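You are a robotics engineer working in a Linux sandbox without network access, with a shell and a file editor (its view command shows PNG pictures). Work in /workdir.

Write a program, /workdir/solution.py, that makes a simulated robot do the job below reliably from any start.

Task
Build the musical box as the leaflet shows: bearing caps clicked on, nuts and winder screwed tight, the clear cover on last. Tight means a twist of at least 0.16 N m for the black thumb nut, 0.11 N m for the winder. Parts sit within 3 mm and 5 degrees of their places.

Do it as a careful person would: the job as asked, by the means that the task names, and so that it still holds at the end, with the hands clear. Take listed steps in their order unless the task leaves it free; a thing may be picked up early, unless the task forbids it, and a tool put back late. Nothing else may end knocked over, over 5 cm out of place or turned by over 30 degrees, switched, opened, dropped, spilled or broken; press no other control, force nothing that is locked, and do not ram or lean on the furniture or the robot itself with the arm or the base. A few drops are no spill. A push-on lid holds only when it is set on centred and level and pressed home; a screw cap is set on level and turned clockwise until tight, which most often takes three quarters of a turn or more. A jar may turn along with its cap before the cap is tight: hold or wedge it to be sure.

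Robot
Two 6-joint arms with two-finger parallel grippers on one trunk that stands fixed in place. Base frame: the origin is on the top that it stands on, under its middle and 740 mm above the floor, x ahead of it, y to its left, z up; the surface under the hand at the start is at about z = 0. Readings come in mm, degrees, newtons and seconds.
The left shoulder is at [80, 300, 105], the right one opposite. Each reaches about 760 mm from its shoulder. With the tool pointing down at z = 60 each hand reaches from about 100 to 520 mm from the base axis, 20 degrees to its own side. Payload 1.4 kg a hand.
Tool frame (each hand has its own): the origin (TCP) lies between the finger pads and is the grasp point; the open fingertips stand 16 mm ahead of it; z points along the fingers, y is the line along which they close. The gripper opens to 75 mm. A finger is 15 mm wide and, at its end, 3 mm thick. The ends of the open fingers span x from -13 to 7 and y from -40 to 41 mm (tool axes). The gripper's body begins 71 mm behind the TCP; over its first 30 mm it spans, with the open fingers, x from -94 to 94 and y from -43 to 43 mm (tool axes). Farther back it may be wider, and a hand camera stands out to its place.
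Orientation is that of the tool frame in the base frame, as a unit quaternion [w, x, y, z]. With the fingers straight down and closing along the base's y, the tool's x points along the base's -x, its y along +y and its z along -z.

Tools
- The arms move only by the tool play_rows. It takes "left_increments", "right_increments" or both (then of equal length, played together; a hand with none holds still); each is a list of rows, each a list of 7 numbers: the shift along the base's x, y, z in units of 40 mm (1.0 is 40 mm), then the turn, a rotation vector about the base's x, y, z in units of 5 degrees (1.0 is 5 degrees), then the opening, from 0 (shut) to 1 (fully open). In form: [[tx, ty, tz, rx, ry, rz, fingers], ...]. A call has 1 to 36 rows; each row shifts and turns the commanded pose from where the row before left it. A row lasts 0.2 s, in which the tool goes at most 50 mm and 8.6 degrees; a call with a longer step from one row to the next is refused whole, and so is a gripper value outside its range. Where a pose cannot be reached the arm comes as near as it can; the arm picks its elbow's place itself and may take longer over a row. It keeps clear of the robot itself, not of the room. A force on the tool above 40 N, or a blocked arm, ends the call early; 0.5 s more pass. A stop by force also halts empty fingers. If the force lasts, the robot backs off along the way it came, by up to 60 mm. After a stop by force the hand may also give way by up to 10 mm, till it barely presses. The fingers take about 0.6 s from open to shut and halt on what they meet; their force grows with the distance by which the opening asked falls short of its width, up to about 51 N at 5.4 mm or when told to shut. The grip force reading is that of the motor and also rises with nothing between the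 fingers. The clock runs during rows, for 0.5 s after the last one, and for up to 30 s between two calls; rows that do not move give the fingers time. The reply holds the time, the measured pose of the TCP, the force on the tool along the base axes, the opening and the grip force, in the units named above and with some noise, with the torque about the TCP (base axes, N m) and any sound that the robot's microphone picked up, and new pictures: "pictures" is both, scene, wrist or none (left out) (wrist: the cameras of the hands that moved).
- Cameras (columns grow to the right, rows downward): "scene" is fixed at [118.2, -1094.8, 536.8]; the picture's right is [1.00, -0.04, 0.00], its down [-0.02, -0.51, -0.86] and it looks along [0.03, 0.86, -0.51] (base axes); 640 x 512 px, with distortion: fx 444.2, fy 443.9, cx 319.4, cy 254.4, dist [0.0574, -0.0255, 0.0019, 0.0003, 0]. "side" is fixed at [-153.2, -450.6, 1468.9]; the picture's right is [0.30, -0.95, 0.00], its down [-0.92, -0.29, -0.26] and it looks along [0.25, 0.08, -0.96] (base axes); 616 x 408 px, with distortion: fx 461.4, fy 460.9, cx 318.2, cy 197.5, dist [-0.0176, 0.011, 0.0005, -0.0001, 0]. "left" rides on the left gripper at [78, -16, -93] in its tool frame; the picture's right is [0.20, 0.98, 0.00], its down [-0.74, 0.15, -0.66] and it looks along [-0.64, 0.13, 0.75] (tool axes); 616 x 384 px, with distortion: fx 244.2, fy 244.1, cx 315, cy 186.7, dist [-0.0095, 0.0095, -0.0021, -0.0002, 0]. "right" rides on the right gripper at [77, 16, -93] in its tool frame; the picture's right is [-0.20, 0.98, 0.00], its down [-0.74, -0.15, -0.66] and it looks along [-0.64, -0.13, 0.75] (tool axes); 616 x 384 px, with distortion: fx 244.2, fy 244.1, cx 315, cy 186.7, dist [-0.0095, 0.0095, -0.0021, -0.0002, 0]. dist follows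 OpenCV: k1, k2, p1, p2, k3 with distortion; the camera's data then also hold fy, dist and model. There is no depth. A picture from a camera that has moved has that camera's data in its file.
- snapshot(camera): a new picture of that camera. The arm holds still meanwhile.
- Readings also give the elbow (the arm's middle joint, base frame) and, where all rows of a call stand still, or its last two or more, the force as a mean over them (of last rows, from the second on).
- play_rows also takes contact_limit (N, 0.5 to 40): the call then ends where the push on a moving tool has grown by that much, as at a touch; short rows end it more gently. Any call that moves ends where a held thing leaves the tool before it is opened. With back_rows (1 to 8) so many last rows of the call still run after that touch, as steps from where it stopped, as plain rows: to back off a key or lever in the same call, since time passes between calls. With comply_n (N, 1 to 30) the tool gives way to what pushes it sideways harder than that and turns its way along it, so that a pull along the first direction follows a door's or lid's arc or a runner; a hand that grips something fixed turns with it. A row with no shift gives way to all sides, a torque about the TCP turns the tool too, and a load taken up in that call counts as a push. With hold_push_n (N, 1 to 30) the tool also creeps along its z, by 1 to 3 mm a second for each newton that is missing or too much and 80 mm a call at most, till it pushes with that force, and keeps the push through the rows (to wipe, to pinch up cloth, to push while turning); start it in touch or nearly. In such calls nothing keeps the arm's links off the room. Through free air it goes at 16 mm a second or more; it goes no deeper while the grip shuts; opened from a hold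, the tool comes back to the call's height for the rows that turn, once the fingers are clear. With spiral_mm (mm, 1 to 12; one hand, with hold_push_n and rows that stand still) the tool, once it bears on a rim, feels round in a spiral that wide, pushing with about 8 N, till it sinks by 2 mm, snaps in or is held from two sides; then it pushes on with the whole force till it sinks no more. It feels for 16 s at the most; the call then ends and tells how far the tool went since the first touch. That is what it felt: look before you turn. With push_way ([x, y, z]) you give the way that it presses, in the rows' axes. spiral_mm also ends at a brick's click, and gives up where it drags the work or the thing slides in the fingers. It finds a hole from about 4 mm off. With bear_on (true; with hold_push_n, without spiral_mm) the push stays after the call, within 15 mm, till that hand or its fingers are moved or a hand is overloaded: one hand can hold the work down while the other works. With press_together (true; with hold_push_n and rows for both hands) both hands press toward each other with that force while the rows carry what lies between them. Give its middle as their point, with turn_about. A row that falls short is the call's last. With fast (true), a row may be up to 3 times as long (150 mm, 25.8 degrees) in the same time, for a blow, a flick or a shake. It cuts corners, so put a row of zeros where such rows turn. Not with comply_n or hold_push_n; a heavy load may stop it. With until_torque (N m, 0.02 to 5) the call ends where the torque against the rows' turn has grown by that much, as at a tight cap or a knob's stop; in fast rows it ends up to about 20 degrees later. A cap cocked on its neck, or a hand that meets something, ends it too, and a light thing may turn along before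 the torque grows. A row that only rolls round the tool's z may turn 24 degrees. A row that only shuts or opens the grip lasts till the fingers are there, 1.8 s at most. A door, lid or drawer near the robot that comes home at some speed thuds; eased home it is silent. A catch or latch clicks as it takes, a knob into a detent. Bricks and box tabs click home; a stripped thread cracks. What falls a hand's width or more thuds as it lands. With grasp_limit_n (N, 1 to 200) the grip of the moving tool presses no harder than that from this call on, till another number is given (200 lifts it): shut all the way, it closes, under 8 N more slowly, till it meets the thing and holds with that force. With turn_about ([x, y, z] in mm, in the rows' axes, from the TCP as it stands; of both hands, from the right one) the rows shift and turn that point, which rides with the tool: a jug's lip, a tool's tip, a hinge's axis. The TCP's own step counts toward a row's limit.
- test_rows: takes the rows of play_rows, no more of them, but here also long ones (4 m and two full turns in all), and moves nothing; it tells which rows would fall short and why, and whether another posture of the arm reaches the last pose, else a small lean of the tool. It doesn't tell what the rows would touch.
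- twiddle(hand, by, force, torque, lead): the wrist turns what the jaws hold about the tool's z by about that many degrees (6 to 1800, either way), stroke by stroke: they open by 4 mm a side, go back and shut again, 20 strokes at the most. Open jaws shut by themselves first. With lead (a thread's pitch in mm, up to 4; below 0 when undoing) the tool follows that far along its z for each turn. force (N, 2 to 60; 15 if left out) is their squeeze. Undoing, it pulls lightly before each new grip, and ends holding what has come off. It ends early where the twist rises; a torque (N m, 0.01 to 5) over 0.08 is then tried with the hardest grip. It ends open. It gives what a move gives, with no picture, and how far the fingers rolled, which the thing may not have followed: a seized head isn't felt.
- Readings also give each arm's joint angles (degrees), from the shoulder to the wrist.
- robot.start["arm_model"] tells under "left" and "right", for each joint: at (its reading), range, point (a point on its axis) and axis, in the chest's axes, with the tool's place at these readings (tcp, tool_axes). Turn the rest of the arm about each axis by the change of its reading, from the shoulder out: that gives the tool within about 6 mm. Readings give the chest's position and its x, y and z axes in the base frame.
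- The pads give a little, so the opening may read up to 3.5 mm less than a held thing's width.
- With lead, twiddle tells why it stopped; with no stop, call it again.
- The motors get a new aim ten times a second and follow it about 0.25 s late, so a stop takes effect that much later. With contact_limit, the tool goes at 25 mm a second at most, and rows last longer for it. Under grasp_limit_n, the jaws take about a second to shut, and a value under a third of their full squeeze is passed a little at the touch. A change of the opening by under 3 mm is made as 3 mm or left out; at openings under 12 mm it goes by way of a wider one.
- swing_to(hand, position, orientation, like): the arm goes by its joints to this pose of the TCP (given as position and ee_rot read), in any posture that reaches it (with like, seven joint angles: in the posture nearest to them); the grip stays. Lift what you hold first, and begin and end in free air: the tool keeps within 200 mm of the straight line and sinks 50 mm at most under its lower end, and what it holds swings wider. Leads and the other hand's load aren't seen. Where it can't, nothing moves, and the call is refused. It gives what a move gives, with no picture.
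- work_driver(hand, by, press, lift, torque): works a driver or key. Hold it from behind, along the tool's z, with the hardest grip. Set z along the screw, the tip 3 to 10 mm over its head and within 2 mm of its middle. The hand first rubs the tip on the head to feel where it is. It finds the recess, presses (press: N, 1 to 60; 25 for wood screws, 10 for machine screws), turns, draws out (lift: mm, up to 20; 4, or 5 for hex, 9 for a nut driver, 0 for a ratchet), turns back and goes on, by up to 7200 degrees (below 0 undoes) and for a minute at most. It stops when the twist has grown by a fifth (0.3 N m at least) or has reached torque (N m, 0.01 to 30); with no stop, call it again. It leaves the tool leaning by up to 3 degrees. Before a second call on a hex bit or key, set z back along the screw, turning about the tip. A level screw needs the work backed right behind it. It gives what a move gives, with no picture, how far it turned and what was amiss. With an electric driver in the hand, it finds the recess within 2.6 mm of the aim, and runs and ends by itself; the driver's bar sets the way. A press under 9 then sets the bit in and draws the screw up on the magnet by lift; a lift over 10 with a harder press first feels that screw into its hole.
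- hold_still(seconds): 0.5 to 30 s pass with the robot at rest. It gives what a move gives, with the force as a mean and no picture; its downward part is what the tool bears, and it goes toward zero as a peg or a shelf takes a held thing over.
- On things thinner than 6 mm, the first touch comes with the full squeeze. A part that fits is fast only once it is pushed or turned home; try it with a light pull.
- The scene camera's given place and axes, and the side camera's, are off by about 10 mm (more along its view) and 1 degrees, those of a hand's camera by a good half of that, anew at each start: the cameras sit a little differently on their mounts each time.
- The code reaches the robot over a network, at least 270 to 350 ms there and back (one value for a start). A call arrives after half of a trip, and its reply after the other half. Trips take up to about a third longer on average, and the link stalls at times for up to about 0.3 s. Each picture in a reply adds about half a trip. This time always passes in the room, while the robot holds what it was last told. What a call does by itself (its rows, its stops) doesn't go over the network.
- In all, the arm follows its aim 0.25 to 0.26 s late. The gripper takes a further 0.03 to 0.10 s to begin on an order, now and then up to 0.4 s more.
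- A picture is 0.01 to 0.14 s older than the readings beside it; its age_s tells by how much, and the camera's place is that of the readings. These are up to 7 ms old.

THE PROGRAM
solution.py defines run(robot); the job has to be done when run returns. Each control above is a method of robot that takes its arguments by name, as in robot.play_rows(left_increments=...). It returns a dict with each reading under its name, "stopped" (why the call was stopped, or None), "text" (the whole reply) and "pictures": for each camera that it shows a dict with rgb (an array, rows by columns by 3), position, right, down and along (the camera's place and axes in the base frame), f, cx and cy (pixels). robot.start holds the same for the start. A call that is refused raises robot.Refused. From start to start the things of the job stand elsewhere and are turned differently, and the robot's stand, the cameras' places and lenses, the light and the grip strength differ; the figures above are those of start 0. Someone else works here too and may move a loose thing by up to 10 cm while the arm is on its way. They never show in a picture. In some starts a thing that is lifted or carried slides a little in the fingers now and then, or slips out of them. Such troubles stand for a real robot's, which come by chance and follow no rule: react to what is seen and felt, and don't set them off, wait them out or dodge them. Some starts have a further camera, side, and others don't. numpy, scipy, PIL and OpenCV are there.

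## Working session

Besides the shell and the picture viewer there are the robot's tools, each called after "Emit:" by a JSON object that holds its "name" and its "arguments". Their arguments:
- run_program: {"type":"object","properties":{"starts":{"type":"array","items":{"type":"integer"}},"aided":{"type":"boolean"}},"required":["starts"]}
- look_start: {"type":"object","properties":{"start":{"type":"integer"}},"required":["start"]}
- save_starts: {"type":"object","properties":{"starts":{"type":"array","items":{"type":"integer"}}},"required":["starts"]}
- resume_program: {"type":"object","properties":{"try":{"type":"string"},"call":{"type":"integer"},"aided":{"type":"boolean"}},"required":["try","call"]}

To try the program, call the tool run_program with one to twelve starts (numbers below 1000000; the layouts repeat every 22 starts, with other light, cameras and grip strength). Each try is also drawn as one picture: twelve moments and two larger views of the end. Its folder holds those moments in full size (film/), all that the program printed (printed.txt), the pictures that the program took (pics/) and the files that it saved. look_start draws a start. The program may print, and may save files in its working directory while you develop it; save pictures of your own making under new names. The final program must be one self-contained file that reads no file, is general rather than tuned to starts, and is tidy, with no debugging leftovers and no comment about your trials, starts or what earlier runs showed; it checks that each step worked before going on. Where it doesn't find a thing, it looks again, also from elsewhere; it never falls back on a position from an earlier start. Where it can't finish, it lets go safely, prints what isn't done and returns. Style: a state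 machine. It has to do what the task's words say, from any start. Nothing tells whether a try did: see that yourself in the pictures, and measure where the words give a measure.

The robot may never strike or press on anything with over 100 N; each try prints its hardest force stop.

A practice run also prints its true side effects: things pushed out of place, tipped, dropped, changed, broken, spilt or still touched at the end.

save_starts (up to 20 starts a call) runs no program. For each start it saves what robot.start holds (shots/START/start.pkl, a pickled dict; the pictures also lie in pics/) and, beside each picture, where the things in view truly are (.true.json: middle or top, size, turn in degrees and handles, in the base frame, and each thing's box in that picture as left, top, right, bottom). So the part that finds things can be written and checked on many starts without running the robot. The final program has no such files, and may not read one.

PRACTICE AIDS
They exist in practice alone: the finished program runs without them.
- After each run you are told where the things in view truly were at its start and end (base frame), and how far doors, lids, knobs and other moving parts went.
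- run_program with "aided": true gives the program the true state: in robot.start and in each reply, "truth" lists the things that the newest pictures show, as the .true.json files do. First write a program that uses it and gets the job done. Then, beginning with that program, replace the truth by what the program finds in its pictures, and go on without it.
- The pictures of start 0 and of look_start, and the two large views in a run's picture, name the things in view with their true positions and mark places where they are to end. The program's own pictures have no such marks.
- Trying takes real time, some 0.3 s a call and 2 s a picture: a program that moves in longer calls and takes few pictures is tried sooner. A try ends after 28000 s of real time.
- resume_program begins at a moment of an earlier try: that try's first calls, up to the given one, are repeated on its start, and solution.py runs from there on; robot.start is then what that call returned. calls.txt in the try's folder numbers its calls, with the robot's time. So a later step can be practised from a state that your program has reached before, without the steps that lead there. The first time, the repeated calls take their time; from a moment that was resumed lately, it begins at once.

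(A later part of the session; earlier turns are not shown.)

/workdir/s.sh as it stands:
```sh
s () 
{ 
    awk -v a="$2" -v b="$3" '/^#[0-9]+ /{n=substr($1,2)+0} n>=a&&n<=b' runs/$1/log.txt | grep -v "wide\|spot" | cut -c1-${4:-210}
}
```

```bash
cd /workdir; cat src/d_vision.py; cat rp.py
```

```text
# ---------------------------------------------------------------- pictures

COLOURS = ["table", "black", "steel", "white", "brass", "walnut", "blue", "red", "copper", "pine", "wire"]


def ramp(value, low, high):
    return np.clip((value - low) / (high - low), 0, 1)


def channel_of(colour):
    return 8 + COLOURS.index(colour)


class Picture:
    """One picture of a hand's camera, with its edge and colour maps."""

    def __init__(self, data, arm):
        self.arm, self.joints, self.gap, self.load = arm, arm.joints, arm.gap, arm.load
        self.rgb = np.asarray(data["rgb"])
        self.height, self.width = self.rgb.shape[:2]
        self.K = np.array([[data["f"], 0, data["cx"]], [0, data.get("fy", data["f"]), data["cy"]], [0, 0, 1]], float)
        self.dist = np.array(data.get("dist", np.zeros(5)), float)
        smooth = cv2.GaussianBlur(np.float32(self.rgb / 255) ** 0.75 * 255, (0, 0), 0.7)
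        gx, gy = cv2.Scharr(smooth, cv2.CV_32F, 1, 0), cv2.Scharr(smooth, cv2.CV_32F, 0, 1)
        self.slopes = [np.int16(np.rint(g)) for g in (gx, gy)]
        self.grain = 0.5 + 2.0 * float(np.percentile(np.linalg.norm(gx[::4, ::4] / 32, axis=2), 30))
        self.pyramid = [np.dstack([np.int8(np.rint(127 * maps)) for maps in (self.edge_maps(gx / 32, gy / 32), self.colour_maps())])]
        self.colour = self.pyramid[0][..., 8:]

    def colour_maps(self):
        """How much each pixel looks like each material; the green table sets the white balance."""
        log = np.log(cv2.GaussianBlur(np.float32(self.rgb), (0, 0), 0.8) + 8)
        red, blue = log[..., 0] - log[..., 1], log[..., 2] - log[..., 1]
        green = (red < -0.09) & (red > -0.4) & (blue < 0) & (blue > -0.3) & (log[..., 1] > 3.7)
        r0, b0, l0 = (float(np.median(v[green])) for v in (red, blue, log[..., 1])) if green.mean() > 0.02 else (-0.2, -0.11, 4.7)
        red, blue, light = red - r0, blue - b0, log[..., 1] - l0
        thing = np.maximum(ramp(red / -r0, 0.3, 0.65), ramp(np.abs(blue), 0.15, 0.25))
        grey = thing * ramp(-red, -0.38, -0.3) * ramp(blue, -0.12, -0.02) * ramp(-blue, -0.35, -0.25)
        warm = ramp(red, 0.12, 0.22)
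        maps = {"table": (1 - thing) * ramp(light, -1.3, -0.9),
                "black": grey * ramp(-light, 0.3, 0.55),
                "steel": grey * ramp(light, -0.75, -0.45),
                "white": grey * ramp(light, 0.2, 0.42),
                "brass": warm * ramp(-blue - 1.2 * (red - 0.2), 0.08, 0.22),
                "walnut": ramp(red, 0.32, 0.45) * ramp(blue + 0.7 * red, -0.05, 0.08),
                "blue": ramp(blue, 0.25, 0.4),
                "red": ramp(red + blue, 0.35, 0.6) * ramp(red, 0.65, 0.85),
                "copper": ramp(red, 0.5, 0.62) * ramp(-blue, 0.15, 0.3),
                "pine": warm * ramp(-blue, 0.03, 0.1) * ramp(blue, -0.6, -0.42) * ramp(-red, -0.58, -0.48)}
        broad = cv2.morphologyEx(cv2.blur(maps["brass"], (3, 3)), cv2.MORPH_OPEN, np.ones((15, 15), np.uint8))
        maps["wire"] = np.maximum(0, maps["brass"] - 1.5 * cv2.dilate(broad, np.ones((7, 7), np.uint8)))
        return np.stack([maps[name] for name in COLOURS], -1)

    def edge_maps(self, gx, gy):
        """Edges by their direction, in 8 channels."""
        xx, yy, xy = (np.einsum("ijk,ijk->ij", a, b) for a, b in ((gx, gx), (gy, gy), (gx, gy)))
        total = xx + yy + 1e-6
        strength = total / (total + (3 * self.grain) ** 2)
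        c, s = (xx - yy) / total, 2 * xy / total
        along = [np.maximum(0, c * math.cos(k * math.pi / 4) + s * math.sin(k * math.pi / 4)) for k in range(8)]
        edges = np.stack([strength * a * a * a for a in along], -1)
        return cv2.GaussianBlur(edges - cv2.blur(edges, (21, 21)), (0, 0), 0.8)

    def read(self, uv, channel, level=0):
        """The edge and colour maps at some pixels, blurred over 2 ** level pixels."""
        while len(self.pyramid) <= level:
            self.pyramid.append(np.float16(cv2.pyrDown(np.float32(self.pyramid[-1]))))
        maps, at = self.pyramid[level], np.rint(uv / 2 ** level).astype(int)
        return np.float32(maps[np.clip(at[..., 1], 0, len(maps) - 1), np.clip(at[..., 0], 0, maps.shape[1] - 1), channel]) / 127

    def silhouette(self, shape, T, whole=False):
        """1 for the pixels that a shape's solids cover, or else its whole hull; the shape is at T in the camera's frame."""
        image = np.zeros((self.height, self.width), np.uint8)
        for points in [shape.probes] if whole else [np.vstack([solid, shape.points[shape.owner == k]]) for k, solid in enumerate(shape.solids)]:
            points = apply(T, points)
            if (points[:, 2] > 5).sum() > 2:
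                cv2.fillConvexPoly(image, cv2.convexHull(np.int32(self.pixels(points[points[:, 2] > 5]) * 8)), 1, shift=3)
        return image

    def pixels(self, points):
        """Where points in the camera's frame show."""
        depth = np.maximum(points[..., 2], 1.0)
        x, y = np.clip(points[..., 0] / depth, -2, 2), np.clip(points[..., 1] / depth, -2, 2)
        k1, k2, p1, p2, k3 = self.dist
        r = x * x + y * y
        gain = 1 + r * (k1 + r * (k2 + r * k3))
        return np.stack([self.K[0, 0] * (x * gain + 2 * p1 * x * y + p2 * (r + 2 * x * x)) + self.K[0, 2],
                         self.K[1, 1] * (y * gain + p1 * (r + 2 * y * y) + 2 * p2 * x * y) + self.K[1, 2]], -1)

    def rays(self, uv):
        flat_rays = cv2.undistortPoints(np.asarray(uv, float).reshape(-1, 1, 2), self.K, self.dist).reshape(-1, 2)
        return np.c_[flat_rays, np.ones(len(flat_rays))]

    def inside(self, uv, border=4):
        return (uv.min(-1) > border) & (uv[..., 0] < self.width - 1 - border) & (uv[..., 1] < self.height - 1 - border)

    def edges_near(self, uv, normals, reach):
        """Places (pixels along the normals) and strengths of the edges near some points."""
        t = np.arange(-reach - 2, reach + 2.01)
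        at = np.float32(uv[:, None] + t[None, :, None] * normals[:, None])
        gx, gy = (cv2.remap(g, at[..., 0], at[..., 1], cv2.INTER_LINEAR) / 32 for g in self.slopes)
        nx, ny = normals[:, 0, None, None], normals[:, 1, None, None]
        g = np.linalg.norm(gx * nx + gy * ny, axis=2)
        across = np.linalg.norm(gy * nx - gx * ny, axis=2)[:, 1:-1]
        a, b, c = g[:, :-2], g[:, 1:-1], g[:, 2:]
        peak = (b > a) & (b >= c) & (b > self.grain) & (across < 0.7 * b + 0.5 * self.grain)
        place = t[1:-1] + 0.5 * (a - c) / np.minimum(a - 2 * b + c, -1e-6)
        strength = b * b / (b * b + (2.5 * self.grain) ** 2) * np.minimum(b / 8, 1) ** 0.5
        return np.where(peak, place, 0), np.where(peak, strength, 0)


class Outline:
    """The edge points of a shape that a picture shows, with the shape at T in the camera's frame.

    others are the (shape, pose in the camera's frame) pairs that may stand in the way."""

    def __init__(self, picture, shape, T, others, most=2000):
        index, outer = shape.edges_from(inv(T)[:3, 3])
        whole = shape.weights[index].sum()
        skip = 1 + len(index) // most
        index, outer = index[::skip], outer[::skip]
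        P = apply(T, shape.points[index])
        keep = (P[:, 2] > 15) & picture.inside(picture.pixels(P))
        for blocker, place, slack in [(shape, T, 0.2)] + [(s, p, -1.0) for s, p in others]:
            centre = apply(place, blocker.centre)
            along = P @ centre / (P * P).sum(1)
            near = keep & (np.linalg.norm(P * np.clip(along, 0, 1)[:, None] - centre, axis=1) < blocker.radius + 2)
            if near.any():
                back = inv(place)
                keep[near] = ~blocker.hides(apply(back, P[near]), back[:3, 3], slack)
        self.picture, self.index, self.outer, P = picture, index[keep], outer[keep], P[keep]
        self.points, self.colours = shape.points[self.index], shape.colours[shape.owner[self.index]]
        self.uv = picture.pixels(P)
        self.slope = np.stack([(picture.pixels(P + 0.01 * axis) - self.uv) / 0.01 for axis in T[:3, :3].T], -1)
        tangent = np.einsum("nij,nj->ni", self.slope, shape.tangents[self.index])
        scale = np.linalg.norm(tangent, axis=1) + 1e-9
        self.normals = tangent[:, ::-1] * (-1, 1) / scale[:, None]
        outward = np.einsum("nij,nj->ni", self.slope, shape.normals[0][self.index] + shape.normals[1][self.index])
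        self.normals *= np.where((outward * self.normals).sum(1) < 0, -1, 1)[:, None]
        self.weights = shape.weights[self.index] * np.minimum(1, scale / 1.5) * np.where(self.outer, 1, 0.6)
        self.share = skip * shape.weights[self.index].sum() / max(whole, 1e-9)

    def jacobian(self):
        """Pixels that each point moves along its normal for a twist of the shape."""
        g = np.einsum("ni,nij->nj", self.normals, self.slope)
        return np.c_[g, np.cross(self.points, g) * math.pi / 180]

    def scores(self, T, twists, level):
        """How well the edges and colours fit, blurred over 2 ** level pixels, with the shape at T and moved by each of some twists."""
        read, reach = self.picture.read, self.normals * max(2.0, 1.5 * 2 ** level)
        uv = self.picture.pixels(self.points @ np.swapaxes(T[:3, :3] @ spin(twists[:, 3:]), 1, 2) + apply(T, twists[:, :3])[:, None])
        direction = np.rint(np.arctan2(self.normals[:, 1], self.normals[:, 0]) / (math.pi / 8)).astype(int) % 8
        channel = np.array([channel_of(c) if c else 0 for c in self.colours])
        contrast = (read(uv - reach, channel, level) - read(uv + reach, channel, level)) * (self.outer & (channel > 0))
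        return (read(uv, direction, level) * 1.5 ** level + 0.6 * contrast) @ self.weights / self.weights.sum()


def search(shape, spread, *views):
    """The twist within spread (a covariance) at which the shape's edges and colours fit best.

    Each view is a picture, the shape's pose in its camera's frame, and what may stand in the way."""
    random = np.random.default_rng(0)
    best, cloud, stiffness = np.zeros(6), spread, np.linalg.inv(spread + 1e-4 * np.eye(6))
    for _ in range(9):
        outlines = [(Outline(picture, shape, T @ twist(best), others, 400 // len(views)), T) for picture, T, others in views]
        outlines = [(seen, T) for seen, T in outlines if len(seen.index) >= 8]
        if not outlines:
            break
        A = np.vstack([seen.jacobian() for seen, _ in outlines])
        wobble = math.sqrt(np.mean(((A @ cloud) * A).sum(1)))
        if wobble < 0.9:
            break
        level = int(np.clip(math.log2(wobble / 1.6), 0, 4))
        values, vectors = np.linalg.eigh(cloud)
        tries = best + random.standard_normal((500, 6)) * np.sqrt(np.maximum(values, 0)) @ vectors.T
        score = np.mean([seen.scores(T, tries, level) for seen, T in outlines], 0) - 0.003 * ((tries @ stiffness) * tries).sum(1)
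        top = tries[np.argsort(-score)[:30]]
        rank = 1 / np.arange(2, 32)
        best = rank @ top / rank.sum()
        cloud = 0.8 * np.cov(top.T) + 0.15 * cloud
    return best


class Fit:
    """A shape's pose settled on a picture's edges, beginning at T @ twist(begin).

    spread is the covariance about T that was known before."""

    def __init__(self, picture, shape, T, spread, others, begin=np.zeros(6)):
        stiffness = np.linalg.inv(spread + 1e-4 * np.eye(6))
        self.picture, self.shape, self.others = picture, shape, others
        self.move, self.support, self.share, self.surprise = np.array(begin, float), 0.0, 0.0, 0.0
        self.information, self.pull = np.zeros((6, 6)), np.zeros(6)
        for reach, blur in ((4, 1.8), (3, 1.1), (2, 0.7)):
            self.T = T @ twist(self.move)
            seen = Outline(picture, shape, self.T, others)
            if len(seen.index) < 8:
                return
            A = np.c_[seen.jacobian(), seen.outer]
            places, strengths = picture.edges_near(seen.uv, seen.normals, reach)
            step = np.zeros(7)
            for _ in range(4):
                vote = strengths * np.exp(-0.5 * ((places - (A @ step)[:, None]) / blur) ** 2)
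                votes = vote.sum(1)
                found = votes / (votes + 0.15)
                weighted = A.T * (seen.weights * found / (0.5 + blur * blur))
                H, g = weighted @ A, weighted @ ((vote * places).sum(1) / (votes + 1e-9))
                H[6, 6] += 1 / 0.25 ** 2
                prior = np.zeros((7, 7))
                prior[:6, :6] = stiffness
                step = np.linalg.solve(H + prior, g - np.r_[stiffness @ self.move, 0])
            self.information = H[:6, :6] - np.outer(H[:6, 6], H[6, :6]) / H[6, 6]
            self.pull = g[:6] - H[:6, 6] * g[6] / H[6, 6] + self.information @ self.move
            self.move = self.move + step[:6]
        self.T, self.share = T @ twist(self.move), seen.share
        self.support = float(seen.weights @ found / seen.weights.sum())
        self.surprise = math.sqrt(self.move @ stiffness @ self.move)

    def merit(self, on_table=False):
        """How well the fit explains the picture, 0 to 1."""
        if self.share < 0.15 or self.support < 0.15:
            return 0.0
        inside, ends, table = likeness(self.picture, self.shape, self.T, self.others)
        doubt = math.exp(-max(0.0, self.surprise - 3) / 3) * (min(1.0, table / 0.12) if on_table else 1)
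        return self.support * inside * ends * min(1.0, 0.5 + self.share) * doubt

    def softened(self, error):
        """The fit's information and pull, allowing for an error (a covariance) that its edges don't tell of."""
        soften = np.linalg.inv(np.eye(6) + self.information @ error)
        return soften @ self.information, soften @ self.pull


def settle(shape, spread, error, *views):
    """The twist within spread that suits several views best, each of which may be off by error; and each view's own fit there."""
    move, stiffness = search(shape, spread, *views), np.linalg.inv(spread)
    for share in (0.3, 0.1, 0):
        fits = [Fit(picture, shape, T @ twist(move), share * spread + error, others) for picture, T, others in views]
        information, pull = (sum(terms) for terms in zip(*(fit.softened(error) for fit in fits)))
        move = move + np.linalg.solve(information + stiffness, pull - stiffness @ move)
    return move, fits


def depths_along(rays, shape, T, glass=False):
    """How deep in the picture some rays from the camera meet each solid of a shape that is at T in its frame."""
    return shape.depths(inv(T)[:3, 3], rays @ T[:3, :3], 0, glass)


def likeness(picture, shape, T, others, only=COLOURS):
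    """How far the shape at T covers its own colours (or only some), how far these end at its outline,
    and how much table shows round it."""
    own = picture.silhouette(shape, T)
    near, far = (cv2.dilate(own, np.ones((size, size), np.uint8)) for size in (3, 11))
    inner, ring = (at[::1 + len(at) // 600] for at in (np.argwhere(own), np.argwhere(far > near)))
    if len(inner) < 10:
        return 0.0, 0.0, 0.0
    at = np.vstack([inner, ring])
    rays, colours = picture.rays(at[:, ::-1]), picture.colour[at[:, 0], at[:, 1]] / 127
    depths = depths_along(rays, shape, T)
    in_front = np.min([depths_along(rays, *other).min(1) for other in others], 0)
    channels = np.array([COLOURS.index(c) if c in only else 0 for c in shape.colours])
    shown = np.where(depths.min(1) < in_front + 1, channels[depths.argmin(1)], 0)[:len(inner)]
    if (shown > 0).sum() < 10:
        return 0.0, 0.0, 0.0
    inside = float(colours[np.nonzero(shown)[0], shown[shown > 0]].mean())
    ring = colours[len(inner):][np.isinf(in_front[len(inner):])]
    if len(ring) < 10:
        return inside, 1.0, 0.0
    return inside, 1 - float(ring[:, np.unique(channels[channels > 0])].max(1).mean()), float(ring[:, 0].mean())
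# replay helpers: exec(open('rp.py').read())
import glob,os,pickle,sys
_src=''.join(open(f).read() for f in sorted(glob.glob('/workdir/src/[a-y]_*.py')))+open('/workdir/devhook.py').read()
import types
devsol=types.ModuleType('devsol');sys.modules['devsol']=devsol;exec(compile(_src,'devsol','exec'),devsol.__dict__)
globals().update({k:v for k,v in devsol.__dict__.items() if not k.startswith('__')})
devsol.log=lambda *a:print(*a) if VERB[0] else None
devsol.show=lambda *a,**k:None
VERB=[False]
def rec(run,n):
    name,k,r=pickle.load(open(f'/workdir/runs/{run}/rec/{n:04d}.pkl','rb'))
    r['pictures']={h:{**p,'rgb':cv2.imdecode(p['rgb'],1)} for h,p in r['pictures'].items()};return r
def job_at(run,n):
    ms=sorted(glob.glob(f'/workdir/runs/{run}/marks/*.pkl'),key=os.path.getmtime);m=[f for f in ms if int(os.path.basename(f)[:4])<=n][-1]
    return load_mark(m)
def pic(job,run,n):
    r=rec(run,n);h=list(r['pictures'])[0];arm=[a for a in job.arms if a.name==h][0]
    for a in job.arms: a.note(r)
    return Picture(r['pictures'][h],arm)
def crop(picture,items,r=None,size=400,text=''):
    uv=picture.pixels(apply(items[0][1],items[0][0].corners));c=(uv.max(0)+uv.min(0))/2;r=r or float(np.clip((uv.max(0)-uv.min(0)).max()*.75,45,260));sc=size/2/r
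    A=np.array([[sc,0,size/2-sc*c[0]],[0,sc,size/2-sc*c[1]]])
    im=cv2.warpAffine(picture.rgb[:,:,::-1],A,(size,size),flags=cv2.INTER_CUBIC);im=((im/255.)**.8*255).astype(np.uint8)
    for (sh,T,*o),col in zip(items,[(255,0,255),(0,255,255),(0,0,255),(255,128,0)]*9):
        if o and o[0] is None: continue
        for u,v in Outline(picture,sh,T,o[0] if o else ()).uv@A[:,:2].T+A[:,2]: cv2.circle(im,(int(u+.5),int(v+.5)),0,col,-1)
    cv2.putText(im,text,(4,14),0,.5,(0,255,255),1);return im
from mont import mont
class Stop(BaseException): pass
class Replay:
    """Feeds recorded replies; raises Stop after the picture of call `until` was used."""
    Refused=type('Refused',(Exception,),{})
    def __init__(s,run,n,until): s.run,s.n,s.until=run,n,until
    def test_rows(s,**k): return {'text':''}
    def play_rows(s,**k):
        if s.n>=s.until: raise Stop
        s.n+=1
        while not os.path.exists(f'/workdir/runs/{s.run}/rec/{s.n:04d}.pkl'): s.n+=1
        devsol.DEV['calls']=s.n;return rec(s.run,s.n)
def replay(run,frm,until):
    ms=sorted(glob.glob(f'/workdir/runs/{run}/marks/*.pkl'),key=os.path.getmtime);m=[f for f in ms if int(os.path.basename(f)[:4])<=frm][-1]
    job=load_mark(m);name=os.path.basename(m)[:-4];n=int(name[:4]);R=Replay(run,n,until);devsol.mark=lambda *a:None
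    k=n
    while k>0 and not os.path.exists(f'/workdir/runs/{run}/rec/{k:04d}.pkl'): k-=1
    for a in job.arms:
        a.robot=R
        if k: a.note(rec(run,k))
    try: job.run(State[name[5:].upper()])
    except Stop: pass
    return job
def overlay(p,B,sc=2,only=None):
    im=cv2.resize(p.rgb[:,:,::-1],None,fx=sc,fy=sc,interpolation=cv2.INTER_CUBIC);im=((im/255.)**.8*255).astype(np.uint8)
    for b in B.bodies:
        if b.T is not None and b.name!='leaflet' and (only is None or b.name in only):
            T,H=B.expect(p,b)
            for u,v in (Outline(p,b.shape,T,B.blockers(p,b)).uv+.5)*sc: cv2.circle(im,(int(u),int(v)),0,(255,0,255) if b is B.base else (0,0,255) if b.holder else (255,255,0),-1)
    return im
def zoom(p,B,box,sc=6,only=None):
    x0,y0,x1,y1=box
    im=cv2.resize(p.rgb[y0:y1,x0:x1,::-1],None,fx=sc,fy=sc,interpolation=cv2.INTER_CUBIC);im=((im/255.)**.8*255).astype(np.uint8)
    for b in B.bodies:
        if b.T is not None and b.name!='leaflet' and (only is None or b.name in only):
            T,H=B.expect(p,b)
            for u,v in (Outline(p,b.shape,T,B.blockers(p,b)).uv+.5-(x0,y0))*sc: cv2.circle(im,(int(u),int(v)),1,(255,0,255) if b is B.base else (0,255,0) if b.holder else (255,255,0),-1)
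    return im
```

```bash
cd /workdir; cat src/k_job.py
```

```text
# ---------------------------------------------------------------- the job

SWEEPS = {"right": [polar(azimuth, 140, 170) for azimuth in (-100, -50, 0, 50, 100)] + [polar(azimuth, 330, 135) for azimuth in (70, 40, 5, -35)],
          "left": [polar(azimuth, 190, 170) for azimuth in (45, 85)]}
LARGE, MOST_SETBACKS = ("cover", "comb", "bar", "cylinder", "barrel"), 14
TOLERANCE = np.array([3.0, 3.0, 5.0])

State = enum.Enum("State", "SURVEY CALIBRATE FIND_BASE NEXT_STEP LOCATE SEARCH PLAN GRASP SLIDE HAND_OVER SET_DOWN INSERT SCREW PRESS "
                           "VERIFY RECOVER FINISH DONE")


def close_up(body):
    """The place before the tool at which a body shows large and whole."""
    return 25, 35 + min(body.shape.radius, 70)


class Progress:
    """How one step of the leaflet has gone so far."""

    def __init__(self):
        self.setbacks = self.searches = self.detours = self.fumbles = self.presses = self.faults = 0
        self.fastened, self.trouble = False, None


class Job:
    """The state machine. Each state is a method that returns the next state; a setback leads to RECOVER."""

    def __init__(self, robot):
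        self.belief = belief = Belief()
        self.arms = [Arm(name, robot, belief) for name in ("right", "left")]
        self.eyes = Eyes(belief)
        self.room = Room(belief, self.arms, self.eyes.table)
        self.hands = Hands(belief, self.eyes, self.room)
        belief.base = belief.add("base", BASE)
        self.leaflet, self.comb_rest, self.cylinder_rest = (belief.add(name, LOOKS[name].shape) for name in ("leaflet", "comb rest", "cylinder rest"))
        self.parts = [belief.add(step.name, KINDS[step.name].shape) for step in STEPS]
        self.steps, self.progress, self.calibrated = list(STEPS), Progress(), False
        self.part = self.leg = self.arm = None

    def run(self, state=State.SURVEY):
        while state is not State.DONE:
            try:
                state = getattr(self, state.name.lower())()
            except Exception as trouble:
                self.progress.trouble, state = trouble, State.RECOVER
                self.progress.setbacks += 1

    @property
    def step(self):
        return self.steps[0]

    # ---- looking round

    def sweep(self, arm, shifted=0):
        """Pictures of the table from an arm's side; each further sweep takes them from other places."""
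        self.hands.park(self.room.other(arm))
        pictures, arm.opening = [], 0.0
        for posture in SWEEPS[arm.name]:
            self.hands.move(arm, posture + np.array([-9 * (shifted % 3), 0, 0, 0, 0, 20 * (-1) ** shifted]) * (shifted > 0), look=True)
            pictures.append(self.eyes.look(arm))
        return pictures

    def among_parts(self, places):
        """Which of some places are those where the kit's parts may lie."""
        base = self.belief.base.T
        return self.eyes.table.holds(places) & (places[:, 1] < base[1, 3] + 130) & (places[:, 0] < base[0, 3] + 250)

    def find_parts(self, pictures):
        """Looks for the large things first, as they hide the small ones."""
        self.eyes.find([part for part in self.parts if part.name in LARGE], pictures, self.among_parts)
        comb, cylinder = (next(part.T for part in self.parts if part.name == name) for name in ("comb", "cylinder"))
        for rest, T, offset in ((self.comb_rest, comb, 20), (self.cylinder_rest, cylinder, 0)):
            if rest.T is None and T is not None:
                self.eyes.try_at(rest, flat(*apply(T, (offset, 0, 0))[:2], 0, bearing(T[:, 0])), pictures)
        self.eyes.find([self.comb_rest, self.cylinder_rest], pictures, self.among_parts)
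        self.eyes.find(self.parts, pictures, self.among_parts)

    def survey(self):
        belief, eyes = self.belief, self.eyes
        for arm in self.arms:
            if arm.gap > FULL_GAP - 2:
                belief.see_fingers(arm.picture())
        pictures = [picture for arm in self.arms[::-1] for picture in self.sweep(arm, self.progress.setbacks)]
        eyes.find([belief.base], pictures, lambda places: places[:, 0] > -60)
        if belief.base.T is None:
            raise Setback("the base is not to be seen")
        for picture in pictures:
            eyes.table.note(picture)
        eyes.find([self.leaflet], pictures, lambda places: places[:, 0] > belief.base.T[0, 3] + 200)
        self.find_parts(pictures)
        if self.leaflet.T is None:
            edge = max(apply(body.T, body.shape.corners)[:, 0].max() for body in belief.placed())
            belief.put(self.leaflet, shift(edge + 15, belief.base.T[1, 3] - 200), ON_TABLE)
        self.leaflet.shape = LEAFLET_WALL
        self.room.fixtures.append((NEIGHBOURS, shift(*belief.base.T[:2, 3])))
        return State.CALIBRATE

    def calibrate(self):
        """Each arm looks at the base with its wrist turned in several ways, which tells how far off its readings are."""
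        for arm in self.arms:
            seen = 0
            for y, roll in ((-45, -70), (45, -20), (-45, 30), (45, 75), (0, -45), (0, 50)):
                point = apply(self.belief.base.T, (-10, y * arm.side, 40))
                T = self.room.viewpoint(arm, point, (-20, 100), roll, body=self.belief.base) if seen < 4 else None
                if T is not None:
                    self.hands.aim = (arm, T)
                    picture = self.hands.travel(arm, T)
                    seen += self.eyes.see_base(picture)
                    self.eyes.find([part for part in self.parts if part.name == "cover"], [picture], self.among_parts)
        self.calibrated = True
        return State.NEXT_STEP

    def find_base(self):
        """Looks for the base, which does not show where it was."""
        base, was = self.belief.base, self.belief.base.T
        pictures = [picture for arm in self.arms if arm.load is None for picture in self.sweep(arm, self.progress.setbacks)]
        self.belief.lose(base)
        self.eyes.find([base], pictures, lambda places: np.linalg.norm(places - base.last, axis=1) < 160)
        if base.T is None:
            self.belief.put(base, was, ON_TABLE)
        self.eyes.misses = 0
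        return self.resume()

    # ---- one step of the leaflet

    def next_step(self):
        self.part, self.progress, self.room.margin = None, Progress(), 1.0
        self.room.mishaps.clear()
        return State.LOCATE if self.steps else State.FINISH

    def locate(self):
        """Chooses the part for the step. One that has just been lost is sought first."""
        loose = [part for part in self.parts if part.name == self.step.name and part.seat is None]
        known = [part for part in loose if part.T is not None]
        if self.part is not None and self.part.T is None and self.progress.searches < 2:
            return State.SEARCH
        if self.part not in known or self.progress.setbacks % 4 == 3:
            self.part = next((part for part in known if part is not self.part), (known or loose)[0])
        return State.PLAN if known else State.SEARCH

    def search(self):
        """Looks for the part round the place where it was lost, or else all over the table and then round where it shows."""
        part, progress, seeker = self.part, self.progress, Seeker(self.room, self.part)
        progress.searches += 1
        if part.last is not None and progress.searches % 2:
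            pictures, points = [], seeker.places(part.last[:2] - 220, part.last[:2] + 220, 5)
            for _ in range(2 if progress.searches == 1 else 3):
                self.look_again(part.last * (1, 1, 0), (-10, 125 + min(part.shape.radius, 70)), pictures, 150)
        else:
            pictures = [picture for arm in self.arms for picture in self.sweep(arm, progress.searches)]
            points = seeker.places((-60, -740), (600, 400), 6)
            self.eyes.find(self.parts, pictures, self.among_parts)
            if part.T is not None and part.last is not None:
                self.belief.lose(part)
                return State.SEARCH
        clues, passed = [Clues(self.room, picture, part) for picture in pictures if part.T is None], []
        while part.T is None and len(passed) < 3 and (point := seeker.spot(clues, points, passed)) is not None:
            passed.append(point)
            self.look_closely(seeker, point, clues)
        self.eyes.find([part], pictures, self.among_parts)
        if part.T is None:
            raise Setback("it is not to be found")
        progress.searches, seen = 0, inv(self.belief.base.T) @ part.T
        if self.begun(seen):
            self.belief.seat(part, seen)
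            return self.judge(seen)
        return State.PLAN

    def look_again(self, point, place, pictures, reach):
        """Adds a picture of a point to some others, and measures the things within some reach of it. Tells if it could."""
        picture = self.hands.look_at(point, place, self.part, pictures)
        if picture is not None:
            self.eyes.see_around(picture, point, reach, self.part)
            pictures.append(picture)
        return picture is not None

    def look_closely(self, seeker, point, clues):
        """Looks at a likely point from three sides, and enters the part if it is there."""
        pictures, close = [], []
        while len(pictures) < 3 and self.look_again(point, close_up(self.part), pictures, 40 + seeker.outer):
            close.append(Clues(self.room, pictures[-1], self.part))
            point = seeker.spot(clues + close, voxels(point - 25, point + 25, 2).reshape(-1, 3))
            if point is None:
                return
        seeker.enter(close if len(close) > 1 else clues + close, point)

    def plan(self):
        part, holder, room = self.part, self.part.holder, self.room
        if holder is None:
            self.leg = first_pick(room, part, self.step) if self.progress.fumbles < 4 else None
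            return State.SLIDE if self.leg is None else State.GRASP
        self.leg = next(iter(Route(room, part, self.step).legs), None)
        if self.leg is not None:
            return State.INSERT if self.leg.last else State.SET_DOWN
        if holder.grasp not in KINDS[part.name].grips:
            self.leg = meeting(room, holder, part, Grip(inv(part.T), holder.grasp.width))
            if self.leg is not None:
                return State.HAND_OVER
        self.leg, room.margin = way_down(room, part), max(0.0, room.margin - 0.5)
        return State.SET_DOWN

    def grasp(self):
        self.progress.fumbles += 1
        self.hands.take(self.part, self.leg)
        self.progress.fumbles = 0
        return State.PLAN

    def slide(self):
        """Gets a part out of a spot where no hand can take it. At first it is only looked at again, and less room is asked for."""
        self.room.margin, self.progress.fumbles = max(0.0, self.room.margin - 0.5), 0
        way = shove(self.room, self.part) if self.room.margin == 0 else None
        if way is not None:
            self.hands.slide(self.part, *way)
        self.belief.lose(self.part)
        raise Setback("no hand can pick it up")

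    def hand_over(self):
        self.hands.hand_over(self.part, self.leg)
        return State.PLAN

    def set_down(self):
        self.hands.set_down(self.part, self.leg)
        self.progress.detours += 1
        if self.progress.detours > 4:
            raise Setback("no hand can take it to its place")
        return State.PLAN

    def insert(self):
        self.arm, self.progress.presses = self.part.holder, 0
        self.arm.clicks = 0
        self.hands.insert(self.part, self.step, self.leg)
        self.progress.fastened = self.step.clicks and self.arm.clicks > 0
        self.hands.lift(self.arm)
        return State.SCREW if self.step.thread else State.PRESS if self.step.catches else State.VERIFY

    def screw(self):
        self.arm = self.hands.screw(self.part, self.step)
        self.progress.fastened = True
        self.hands.lift(self.arm)
        return State.VERIFY

    def press(self):
        self.progress.presses += 1
        self.arm = self.hands.press(self.part, self.step)
        self.progress.fastened |= self.step.clicks and self.arm.clicks > 0
        self.hands.lift(self.arm)
        return State.VERIFY

    def verify(self):
        """Looks, if need be from several sides, where the part sits."""
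        part, views = self.part, []
        seen = self.eyes.inspect(self.eyes.look(self.arm or self.arms[0]), part, views)
        while len(views) < 4 and (seen is None or (self.step.misfit(seen) / TOLERANCE).max() > 0.35 + 0.1 * len(views)):
            picture = self.hands.look_at(apply(self.belief.where(part), part.shape.centre), close_up(part), part, [view[0] for view in views])
            if picture is None:
                break
            seen = self.eyes.inspect(picture, part, views)
        if seen is None and not self.progress.fastened:
            self.belief.lose(part)
            raise Setback("it is not to be seen in its place")
        return self.judge(part.seat if seen is None else seen)

    def begun(self, seen):
        """Whether a part that is seen at some pose on the base has at least begun to go into its seat."""
        return (self.step.misfit(seen) < (4, self.step.entry, 20)).all()

    def judge(self, seen):
        """Ends the step if the part, seen at some pose on the base, sits well and is fast. Else tells what to do about it."""
        part, step, progress = self.part, self.step, self.progress
        presses = KINDS[part.name].presses and progress.presses < 3
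        proud = step.clicks or step.catches and step.misfit(seen)[1] > PROUD
        fast = progress.fastened or not (step.thread or proud and presses)
        well = (step.misfit(seen) / TOLERANCE).max() < min(1.0, (0.6 if presses else 0.8) + 0.1 * progress.faults)
        if fast and well or progress.fastened and progress.faults > 1:
            self.belief.seat(part, step.seat @ turn(2, bearing(seen[:, 0]) - bearing(step.seat[:, 0]) if step.axis is Z else 0))
            self.belief.merge(part)
            self.steps.pop(0)
            return State.NEXT_STEP
        progress.faults += 1
        if progress.fastened and not (step.thread or presses):
            return State.VERIFY
        if progress.fastened or self.begun(seen) and (step.thread or presses):
            self.belief.seat(part, seen)
            return State.SCREW if step.thread else State.PRESS
        self.belief.put(part, self.belief.base.T @ seen, ON_BASE / 4)
        raise Setback("it does not sit in its place")

    # ---- when something goes wrong, and at the end

    def recover(self):
        if self.hands.aim is not None:
            self.room.mishaps += [self.hands.aim] * getattr(self.progress.trouble, "blame", 1)
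        self.hands.aim, self.progress.detours = None, 0
        if self.progress.setbacks > MOST_SETBACKS:
            return State.FINISH
        for arm in self.arms:
            self.hands.back_off(arm)
        return State.FIND_BASE if self.eyes.misses > MOST_MISSES else self.resume()

    def resume(self):
        """The state with which the work goes on."""
        if not self.calibrated:
            return State.SURVEY if self.leaflet.shape is LEAFLET else State.CALIBRATE
        if self.part is not None and self.part.seat is not None:
            return State.VERIFY
        return State.PLAN if self.part is not None and self.part.holder else State.LOCATE

    def finish(self):
        """Puts down what a hand still holds, takes both hands away and tells how things stand."""
        for arm in self.arms:
            for action in (self.hands.back_off, self.unload, self.unload, self.hands.park):
                try:
                    action(arm)
                except Exception as trouble:
                    print(f"While the {arm.name} arm got clear: {trouble}.")
        if self.steps:
            print(f"Not done: {', '.join(step.name for step in self.steps)}. Stopped at the {self.step.name}: {self.progress.trouble}.")
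        else:
            print("The musical box is built.")
        return State.DONE

    def unload(self, arm):
        if arm.load is not None:
            self.hands.set_down(arm.load, way_down(self.room, arm.load))


def run(robot):
    Job(robot).run()
```

```bash
cd /workdir; cat src/j_hands.py
```

```text
# ---------------------------------------------------------------- handling

TOUCH, CLICK_FORCES, SNUG, PROUD = 5.0, (14, 25, 37), 0.08, 1.2


class Hands:
    """What the two arms can do with the parts. aim is the arm and the tool's pose of the latest attempt."""

    def __init__(self, belief, eyes, room):
        self.belief, self.eyes, self.room, self.aim, self.hindered = belief, eyes, room, None, False

    def move(self, arm, posture, **options):
        arm.follow(self.room.way(arm, posture), **options)

    def park(self, arm):
        if not arm.at(PARKED):
            self.move(arm, PARKED, rest=0)

    def travel(self, arm, T, alone=True):
        """Takes the tool to T through free air. Returns the picture from there."""
        if alone:
            self.park(self.room.other(arm))
        posture = self.belief.reading_for(arm, T)
        if leeway(posture) < 1:
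            raise Shortfall("the arm does not reach there")
        self.move(arm, posture, look=True)
        return self.eyes.look(arm)

    def look_at(self, point, place, body, earlier):
        """One more picture of a point of a body, from elsewhere than the earlier ones, if it can by the arm that is at work."""
        eyes = [self.belief.camera(picture)[:3, 3] for picture in earlier]
        for arm in sorted(self.room.arms, key=lambda arm: -np.abs(arm.joints - PARKED).max()):
            T = self.room.viewpoint(arm, point, place, 0, eyes, body)
            if T is not None:
                self.aim = (arm, T)
                return self.travel(arm, T)
        return None

    def creep(self, arm, T):
        """Takes the tool straight on to T, where nothing should be in the way. Returns the picture from there."""
        arm.glide(T, 5, contact_limit=TOUCH + 3, look=True)
        return self.eyes.look(arm)

    def lift(self, arm, height=HOVER):
        with contextlib.suppress(Shortfall):
            arm.glide(raised(arm.tool, height), look=True)
        return self.eyes.look(arm)

    @staticmethod
    def align(arm, T, tolerance):
        """Works the joints' friction off, till the pads are in line with T."""
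        for _ in range(3):
            if np.linalg.norm(apply(inv(T) @ arm.tool, PAD)[:2] - PAD[:2]) > tolerance:
                arm.probe(T, 5, contact_limit=3 * TOUCH)

    def close_on(self, arm, body, leg):
        """Shuts the fingers; they draw the body into their middle, and leave it its other offsets."""
        off = twist_of(inv(arm.tool) @ self.belief.where(body) @ leg.twin @ leg.grip.tool)
        arm.grip(0)
        if not arm.holds(leg.grip.width):
            raise Setback("the fingers did not close on it")
        self.belief.put(body, twist(off * (1, 0, 1, 0, 1, 0)) @ inv(leg.grip.tool), IN_HAND, arm)
        arm.load, arm.grasp = body, leg.grip

    @staticmethod
    def let_go(arm, by=7.0):
        arm.load = None
        arm.grip(arm.gap + by, rest=2)

    def take(self, body, leg):
        arm, eyes = leg.arm, self.eyes

        def at(height):
            T = body.T @ leg.twin @ leg.grip.tool
            return shift(*height * way_out(T)) @ T

        self.aim, arm.opening = (arm, at(0)), leg.grip.opening
        picture = self.travel(arm, at(HOVER))
        self.belief.loosen(body, ON_TABLE)
        eyes.watch(picture, body)
        eyes.see_around(picture, apply(at(0), PAD), 70, body)
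        if Bulk(arm, at(0), arm.opening).clearance(self.room.obstacles(body)) < self.room.margin - 1.5:
            raise Setback("there is no room for the fingers")
        tips = apply(at(0), fingertips(arm.opening))
        floor = tips[:, 2].min()
        above = min(HOVER - 8, apply(body.T, body.shape.corners)[:, 2].max() + 5 - floor)
        arm.glide(at(above), look=True)
        eyes.watch(eyes.look(arm), body)
        try:
            self.align(arm, at(above - 1), 1.2)
            if floor < 4.5 and not self.room.ground(tips, body).any():
                self.feel_table(arm, at(-floor - 7))
                eyes.watch(eyes.look(arm), body)
            if arm.probe(at(0), 5, contact_limit=TOUCH) and arm.tool[2, 3] > at(2.5)[2, 3]:
                raise Setback("the fingers met something on their way down")
            for _ in range(2):
                if arm.tool[2, 3] < at(-1.2)[2, 3]:
                    arm.probe(at(0), 5)
            self.close_on(arm, body, leg)
        except Setback:
            self.belief.lose(body)
            raise
        eyes.see_load(self.lift(arm, HOVER if floor < 25 else 1.5 * HOVER), body)

    def feel_table(self, arm, T):
        touched = arm.probe(T, 4, contact_limit=TOUCH, look=True)
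        tip = lowest(arm.tool, fingertips(arm.gap))
        if touched and tip[2] > 5:
            raise Setback("the fingers met something on their way down")
        if touched:
            self.belief.feel(arm, tip, 0)

    def set_down(self, body, leg):
        """Puts the held body on the table. If it touches too early at two places running, it hangs lower than is believed."""
        arm, belief = body.holder, self.belief

        def at(height):
            return raised(leg.release @ inv(body.T), height)

        self.aim = (arm, at(0))
        if self.eyes.see_load(self.travel(arm, at(20)), body) and not self.hindered:
            arm.glide(at(4), 10)
        arm.probe(at(-8), 2, contact_limit=TOUCH - 1)
        off = belief.where(body)[:3, 3] - leg.release[:3, 3]
        self.hindered = off[2] > 3 and not self.hindered
        if self.hindered:
            raise Setback("something is in the way of putting it down")
        belief.put(body, shift(*off[:2]) @ leg.rest, ON_TABLE)
        self.let_go(arm, 11)
        self.eyes.watch(self.lift(arm), body)

    def slide(self, body, arm, start, end):
        """Slides a body over the table with the shut fingers. Where it comes to lie has to be seen."""
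        self.aim, arm.opening, planned = (arm, start), 0.0, inv(body.T) @ start
        self.eyes.see_around(self.travel(arm, raised(start, HOVER)), start[:3, 3], 70, None)
        start, way = body.T @ planned, end[:3, 3] - start[:3, 3]
        self.belief.lose(body)
        self.align(arm, raised(start, 12), 1.2)
        arm.probe(raised(start, -6), 3, contact_limit=TOUCH)
        if arm.tool[2, 3] > start[2, 3] + 8:
            raise Setback("the fingers met something on their way down")
        body.last += way
        arm.probe(shift(*way) @ arm.tool, 2.5, hold_push_n=TOUCH - 1, push_way=[0, 0, -1])
        self.lift(arm)

    def hand_over(self, body, leg):
        giver, taker, belief = body.holder, leg.arm, self.belief

        def at(back):
            return belief.where(body) @ leg.twin @ leg.grip.tool @ shift(z=-back)

        self.aim = (giver, leg.release @ inv(body.T))
        self.eyes.see_load(self.travel(*self.aim), body)
        taker.opening = leg.grip.opening
        picture = self.travel(taker, at(STAND_OFF), alone=False)
        held = body.T
        try:
            belief.loosen(body, variance(*[1.5] * 6))
            self.eyes.see_lying(picture, body)
            self.eyes.see_lying(self.creep(taker, at(18)), body)
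            self.align(taker, at(16), 0.8)
            taker.glide(at(0), 4, contact_limit=TOUCH)
            self.close_on(taker, body, leg)
        except Setback:
            belief.put(body, held, IN_HAND, giver)
            taker.grip(leg.grip.opening)
            taker.glide(taker.tool @ shift(z=-STAND_OFF))
            raise
        self.let_go(giver)
        giver.glide(giver.tool @ shift(z=-STAND_OFF))
        self.park(giver)
        self.eyes.see_load(self.eyes.look(taker), body)

    def insert(self, body, step, leg):
        """Brings the held body down into its place and lets it go there."""
        arm, belief, eyes = body.holder, self.belief, self.eyes
        seat = inv(belief.base.T) @ leg.rest

        def at(height, x=0.0, y=step.beside):
            return belief.base.T @ shift(x, y + step.slant * height, height) @ seat @ inv(body.T)

        def off():
            return (inv(belief.base.T) @ belief.where(body) - seat)[:3, 3]

        def room_at(height):
            return Bulk(arm, at(height), arm.gap + 5).clearance(self.room.obstacles(), least=2)

        def check(picture):
            return np.array([eyes.see_load(picture, body), eyes.see_base(picture)])

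        def sink(height):
            """Goes straight down. Tells if the part was caught before that height."""
            return arm.probe(raised(arm.tool, height - off()[2]), 2.5, contact_limit=TOUCH + 1) and off()[2] > max(height + 2.2, enough)

        self.aim, enough = (arm, at(step.drop)), step.drop + 2.6
        belief.loosen(belief.base, NUDGED)
        seen = check(self.travel(arm, at(step.over)))
        if room_at(step.drop) < self.room.margin - 2.5:
            raise Setback("the hand has no room there")
        self.align(arm, at(step.over - 1), 1.2)
        load_seen, base_seen = seen | check(self.creep(arm, at(step.entry + 5)))
        if not load_seen:
            arm.grasp = Grip(arm.grasp.tool, arm.grasp.width, fitting=False)
        if not (load_seen and base_seen):
            raise Setback("the way into its place is not to be seen")
        bottom = next((height for height in np.arange(step.drop) if room_at(height) > 0.5), step.drop)
        bottom = bottom if bottom > 6 else -3
        inside = max(bottom, step.entry - 5)
        self.align(arm, at(step.entry + 3), 0.5)
        caught = arm.probe(at(inside), 2, contact_limit=TOUCH + 1) and off()[2] > inside + 2.2
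        for x, width in ((1.5, 4), (-1.5, 4), (3, 5), (-3, 5)):
            if caught and step.clicks:
                above = max(step.entry, off()[2]) + 2
                arm.glide(at(above + 1, x), 4)
                self.align(arm, at(above, x), 0.6)
            elif caught:
                arm.play(rest=2, hold_push_n=TOUCH + 1, spiral_mm=width, push_way=[0, 0, -1])
            caught = off()[2] > max(bottom, 0) + 1.5 and sink(bottom)
            if not caught:
                break
        astray = np.linalg.norm(off()[:2]) > (2.6 if step.clicks else 5)
        if off()[2] > enough or astray and not (step.thread or arm.clicks):
            raise Setback("it does not go in")
        if step.clicks:
            self.push_home(arm, step, CLICK_FORCES[:2])
        elif step.beside:
            arm.probe(at(off()[2], y=-step.beside), 1, contact_limit=2 * TOUCH)
        elif bottom < 0 and off()[2] > PROUD and not step.thread:
            arm.jiggle(2, 3)
        belief.seat(body, raised(seat, max(0, off()[2])) if step.thread or step.catches else seat)
        self.let_go(arm, 14 if astray else 7)
        if astray and step.thread:
            belief.loosen(belief.base, ON_TABLE)
            raise Setback("it went down beside its place, or took the base along")

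    @staticmethod
    def push_home(arm, step, forces=CLICK_FORCES):
        """Pushes down harder and harder, till there is a click."""
        for force in forces:
            if not arm.clicks:
                arm.probe(raised(arm.tool, -step.drop - 8 - force / 2), 2, contact_limit=force)

    def press(self, body, step):
        """Presses a part that stands proud down with the fingertips."""
        seen, seated = (apply(T, body.shape.corners)[:, 2].max() for T in (body.seat, step.seat))
        self.belief.seat(body, step.seat)
        leg = next(picks(self.room, body, KINDS[body.name].twins, KINDS[body.name].presses), None)
        if leg is None:
            raise Setback("no hand can press it down")
        arm = leg.arm

        def at(height):
            return raised(self.belief.where(body) @ leg.twin @ leg.grip.tool, height)

        self.aim, arm.opening, arm.clicks = (arm, at(0)), leg.grip.opening, 0
        self.eyes.see_base(self.travel(arm, at(HOVER)))
        arm.glide(at(seen - seated + 8))
        self.align(arm, at(seen - seated + 7), 0.8)
        arm.probe(at(-5), 2, contact_limit=TOUCH)
        if step.clicks:
            self.push_home(arm, step)
        else:
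            arm.jiggle(2.5, 6)
        return arm

    def screw(self, body, step):
        """Turns a part down its thread, stroke by stroke, till two slow strokes in a row meet its full twist."""
        belief, thread = self.belief, step.thread
        arm, grip, low, high = self.room.stroke(body, belief.base.T @ step.seat)
        height, yaw = body.seat[2, 3] - step.seat[2, 3], bearing(body.seat[:, 0])

        def at(turned, above):
            return raised(belief.base.T @ step.seat @ turn(2, turned) @ grip.tool, above)

        def swing(start, end, per_row, sinking):
            yaws = np.linspace(start, end, math.ceil(abs(end - start) / per_row + 1e-6) + 1)[1:]
            return [arm.reading_for(at(y, height - sinking * (0.5 + (start - y) / 360 * thread.pitch))) for y in yaws]

        yaw = high - (high - yaw) % thread.period
        self.aim, arm.opening = (arm, at(yaw, height)), grip.opening
        seen = self.eyes.see_base(self.travel(arm, at(yaw, height + HOVER)))
        if not self.eyes.see_base(self.creep(arm, at(yaw, height + 13))) | seen:
            raise Setback("the way to it is not to be seen")
        self.align(arm, at(yaw, height + 12), 0.8)
        arm.glide(at(yaw, height), 5, contact_limit=TOUCH)
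        arm.grip(0)
        origin, stops = None, 0
        for _ in range(30):
            if not arm.holds(grip.width):
                raise Setback("the fingers did not close on it")
            stroke = swing(yaw, max(low, yaw - 80), 2.5, True) if stops else swing(yaw, low, 7.5, True)
            stopped = arm.play(stroke, origin=origin, until_torque=thread.torque if stops else SNUG, then=grip.opening)
            reached = high + 20 - (high + 20 - bearing((inv(at(0, 0) @ inv(grip.tool)) @ arm.tool @ inv(grip.tool))[:, 0])) % 360
            height = max(-0.5, height - (yaw - reached) / 360 * thread.pitch)
            body.seat, stops = raised(step.seat @ turn(2, reached), height), stops + 1 if stopped else 0
            if stopped:
                arm.grip(grip.opening)
                if "torque" not in stopped:
                    raise Setback("the hand met something while turning it")
            if stops == 3:
                return arm
            yaw = high - (high - reached) % thread.period
            back = swing(reached, yaw, 22, False)
            if arm.play(back, 2, origin=None if stopped else stroke[-1], then=0, fast=True):
                raise Setback("the hand met something while turning back")
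            origin = back[-1]
        raise Setback("it does not get tight")

    def back_off(self, arm):
        """Gets an arm clear after a setback; it keeps its load, and lets go of anything else."""
        if arm.load is None and arm.opening == 0 and arm.gap > 1.5:
            self.let_go(arm, 12)
        heights = [height for height in (HOVER, HOVER / 2) if self.room.freedom(arm, raised(arm.tool, height)) > 2]
        if heights and (arm.tool[2, 3] < 125 or Bulk(arm, arm.tool, arm.gap, arm.load).clearance(self.room.obstacles()) < 15):
            with contextlib.suppress(Shortfall):
                arm.probe(raised(arm.tool, heights[0]), 8)
        elif arm.load is not None:
            arm.play()
```

```bash
cd /workdir; . ./s.sh; grep -n "FOUND\|rate" runs/034_start68/log.txt | head -40 | cut -c1-220; echo; python rep.py 034 2>/dev/null | grep -A16 "start68" | cut -c1-260; sed -n 1,217p src/c_models.py | grep -n -i "comb" | cut -c1-240
```

```text
17:  FOUND base [274.99  41.49   0.01] yaw 0 merit 0.60
19:  FOUND leaflet [ 524.54 -234.54   -0.  ] yaw -0 merit 0.46
21:  FOUND cylinder [ 218.63 -240.3    18.89] yaw 100 merit 0.53
22:  FOUND comb [ 298.64 -180.58   11.72] yaw -177 merit 0.63
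23:  FOUND bar [ 358.82 -176.92   13.72] yaw 3 merit 0.70
24:  FOUND barrel [ 192.15 -392.18    0.04] yaw 5 merit 0.61
25:  FOUND cover [438.37  50.69  -0.25] yaw 2 merit 0.34
27:  FOUND cylinder rest [ 218.24 -242.66   -0.01] yaw 100 merit 0.60
28:  FOUND comb rest [ 316.28 -179.86   -0.  ] yaw 3 merit 0.46
30:  FOUND cap [ 285.62 -383.51    4.97] yaw 67 merit 0.47
31:  FOUND cap [ 440.61 -227.04    4.99] yaw 16 merit 0.44
32:  FOUND nut [ 325.97 -291.03   -0.02] yaw 3 merit 0.74
33:  FOUND nut [ 416.73 -181.91    0.01] yaw 4 merit 0.69
34:  FOUND winder [ 126.54 -136.23    9.81] yaw -133 merit 0.54
35:  FOUND brake [ 429.63 -316.77   -0.01] yaw 60 merit 0.62
36:  FOUND wheel [ 147.58 -309.9     0.  ] yaw 1 merit 0.79
473:  FOUND comb [  52.5  -191.14   22.77] yaw 87 merit 0.33
695:  FOUND comb [  60.97 -253.65   10.02] yaw 1 merit 0.44
729:  FOUND comb [  61.   -254.06    7.82] yaw 1 merit 0.35
773:  FOUND comb [  60.69 -253.77    6.05] yaw 1 merit 0.29
817:  FOUND comb [  61.01 -254.02   10.02] yaw 1 merit 0.43
858:  FOUND comb [  61.53 -253.89    5.91] yaw 1 merit 0.37
914:  FOUND comb [  60.75 -254.62    6.65] yaw 1 merit 0.29
960:  FOUND comb [  61.26 -253.65   10.01] yaw 1 merit 0.42
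986:  FOUND comb [  85.63 -237.74   21.74] yaw 3 merit 0.26
1423:  FOUND comb [  60.9  -253.81   10.08] yaw 1 merit 0.44

## runs/034_start68
cylinder #44    45s gr in [1.65 0.91 2.35]  
cap      #70   133s gr sd gr sd gr sd gr sd gr in [0.18 0.4  1.42]  ['snap']
cap      #150  105s gr sd gr sd gr in [0.74 1.09 1.07]  ['snap']
comb     #207 1122s gr in pr SEARCH gr gr sl SEARCH SEARCH SEARCH SEARCH SEARCH SEARCH SEARCH SEARCH SEARCH SEARCH SEARCH SEARCH SEARCH SEARCH SEARCH sl sl SEARCH SEARCH SEARCH fi   ['!it is not to be seen in its place ', '!the arm fell short @ play < follow',
## runs/034_start89
cylinder #45    33s gr in [0.52 0.93 0.76]  
cap      #66   104s gr sd gr sd gr in [1.   0.95 1.8 ]  ['snap']
cap      #140  115s gr sd gr sd gr in [0.66 1.13 2.76]  ['snap']
comb     #204  105s gr in pr pr pr [0.46 1.44 1.62][0.49 1.32 1.31][0.34 1.59 1.58]  
bar      #250  178s gr sd gr SEARCH gr gr in pr pr [0.5  0.08 3.18][0.67 0.46 3.4 ]  ['!it is not where it was @ watch < t', '!it is not where it was @ watch < t']
nut      #332  220s gr sd gr in sc [0.24 0.66 2.13] turn 2000 M ['-0.05', '-0.05', '-0.05'] 
nut      #402  206s gr in sc [0.43 0.28 1.75] turn 2013 M ['-0.02', '-0.03', '-0.04'] 
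barrel   #474  111s gr sd gr in [0.3  0.41 0.81]  
winder   #522  152s gr ha in sc [0.23 0.53 2.09] turn 1040 M ['0.01', '-0.06', '-0.05'] 
brake    #587   36s gr in [0.32 0.41 1.44]  
wheel    #608   37s gr in [0.46 0.67 0.21]  
78:COMB = Shape([("steel", box(-26.8, -3.4, -50, 50, 0, 6)), ("steel", box(-3.4, 27.5, -49.4, 49.4, 4.4, 5.9))],
91:COMB_REST = Shape([("pine", slab(50.3, 45, 0, 3)), *[("pine", box(-50.3, 50.3, 14 * s, 22 * s, 3, 14)) for s in (1, -1)]], step=3)
160:    "comb": Kind(COMB, [np.eye(4)], STANDING, [OVER], upright_grips(54.3, 0.4, (90, -90), (0, 8, -8, 18), 8, (0.35, 0)),
210:         Step("comb", shift(-21.5, -5.07, BLOCK_TOP), 20.7, 16, catches=True),
```

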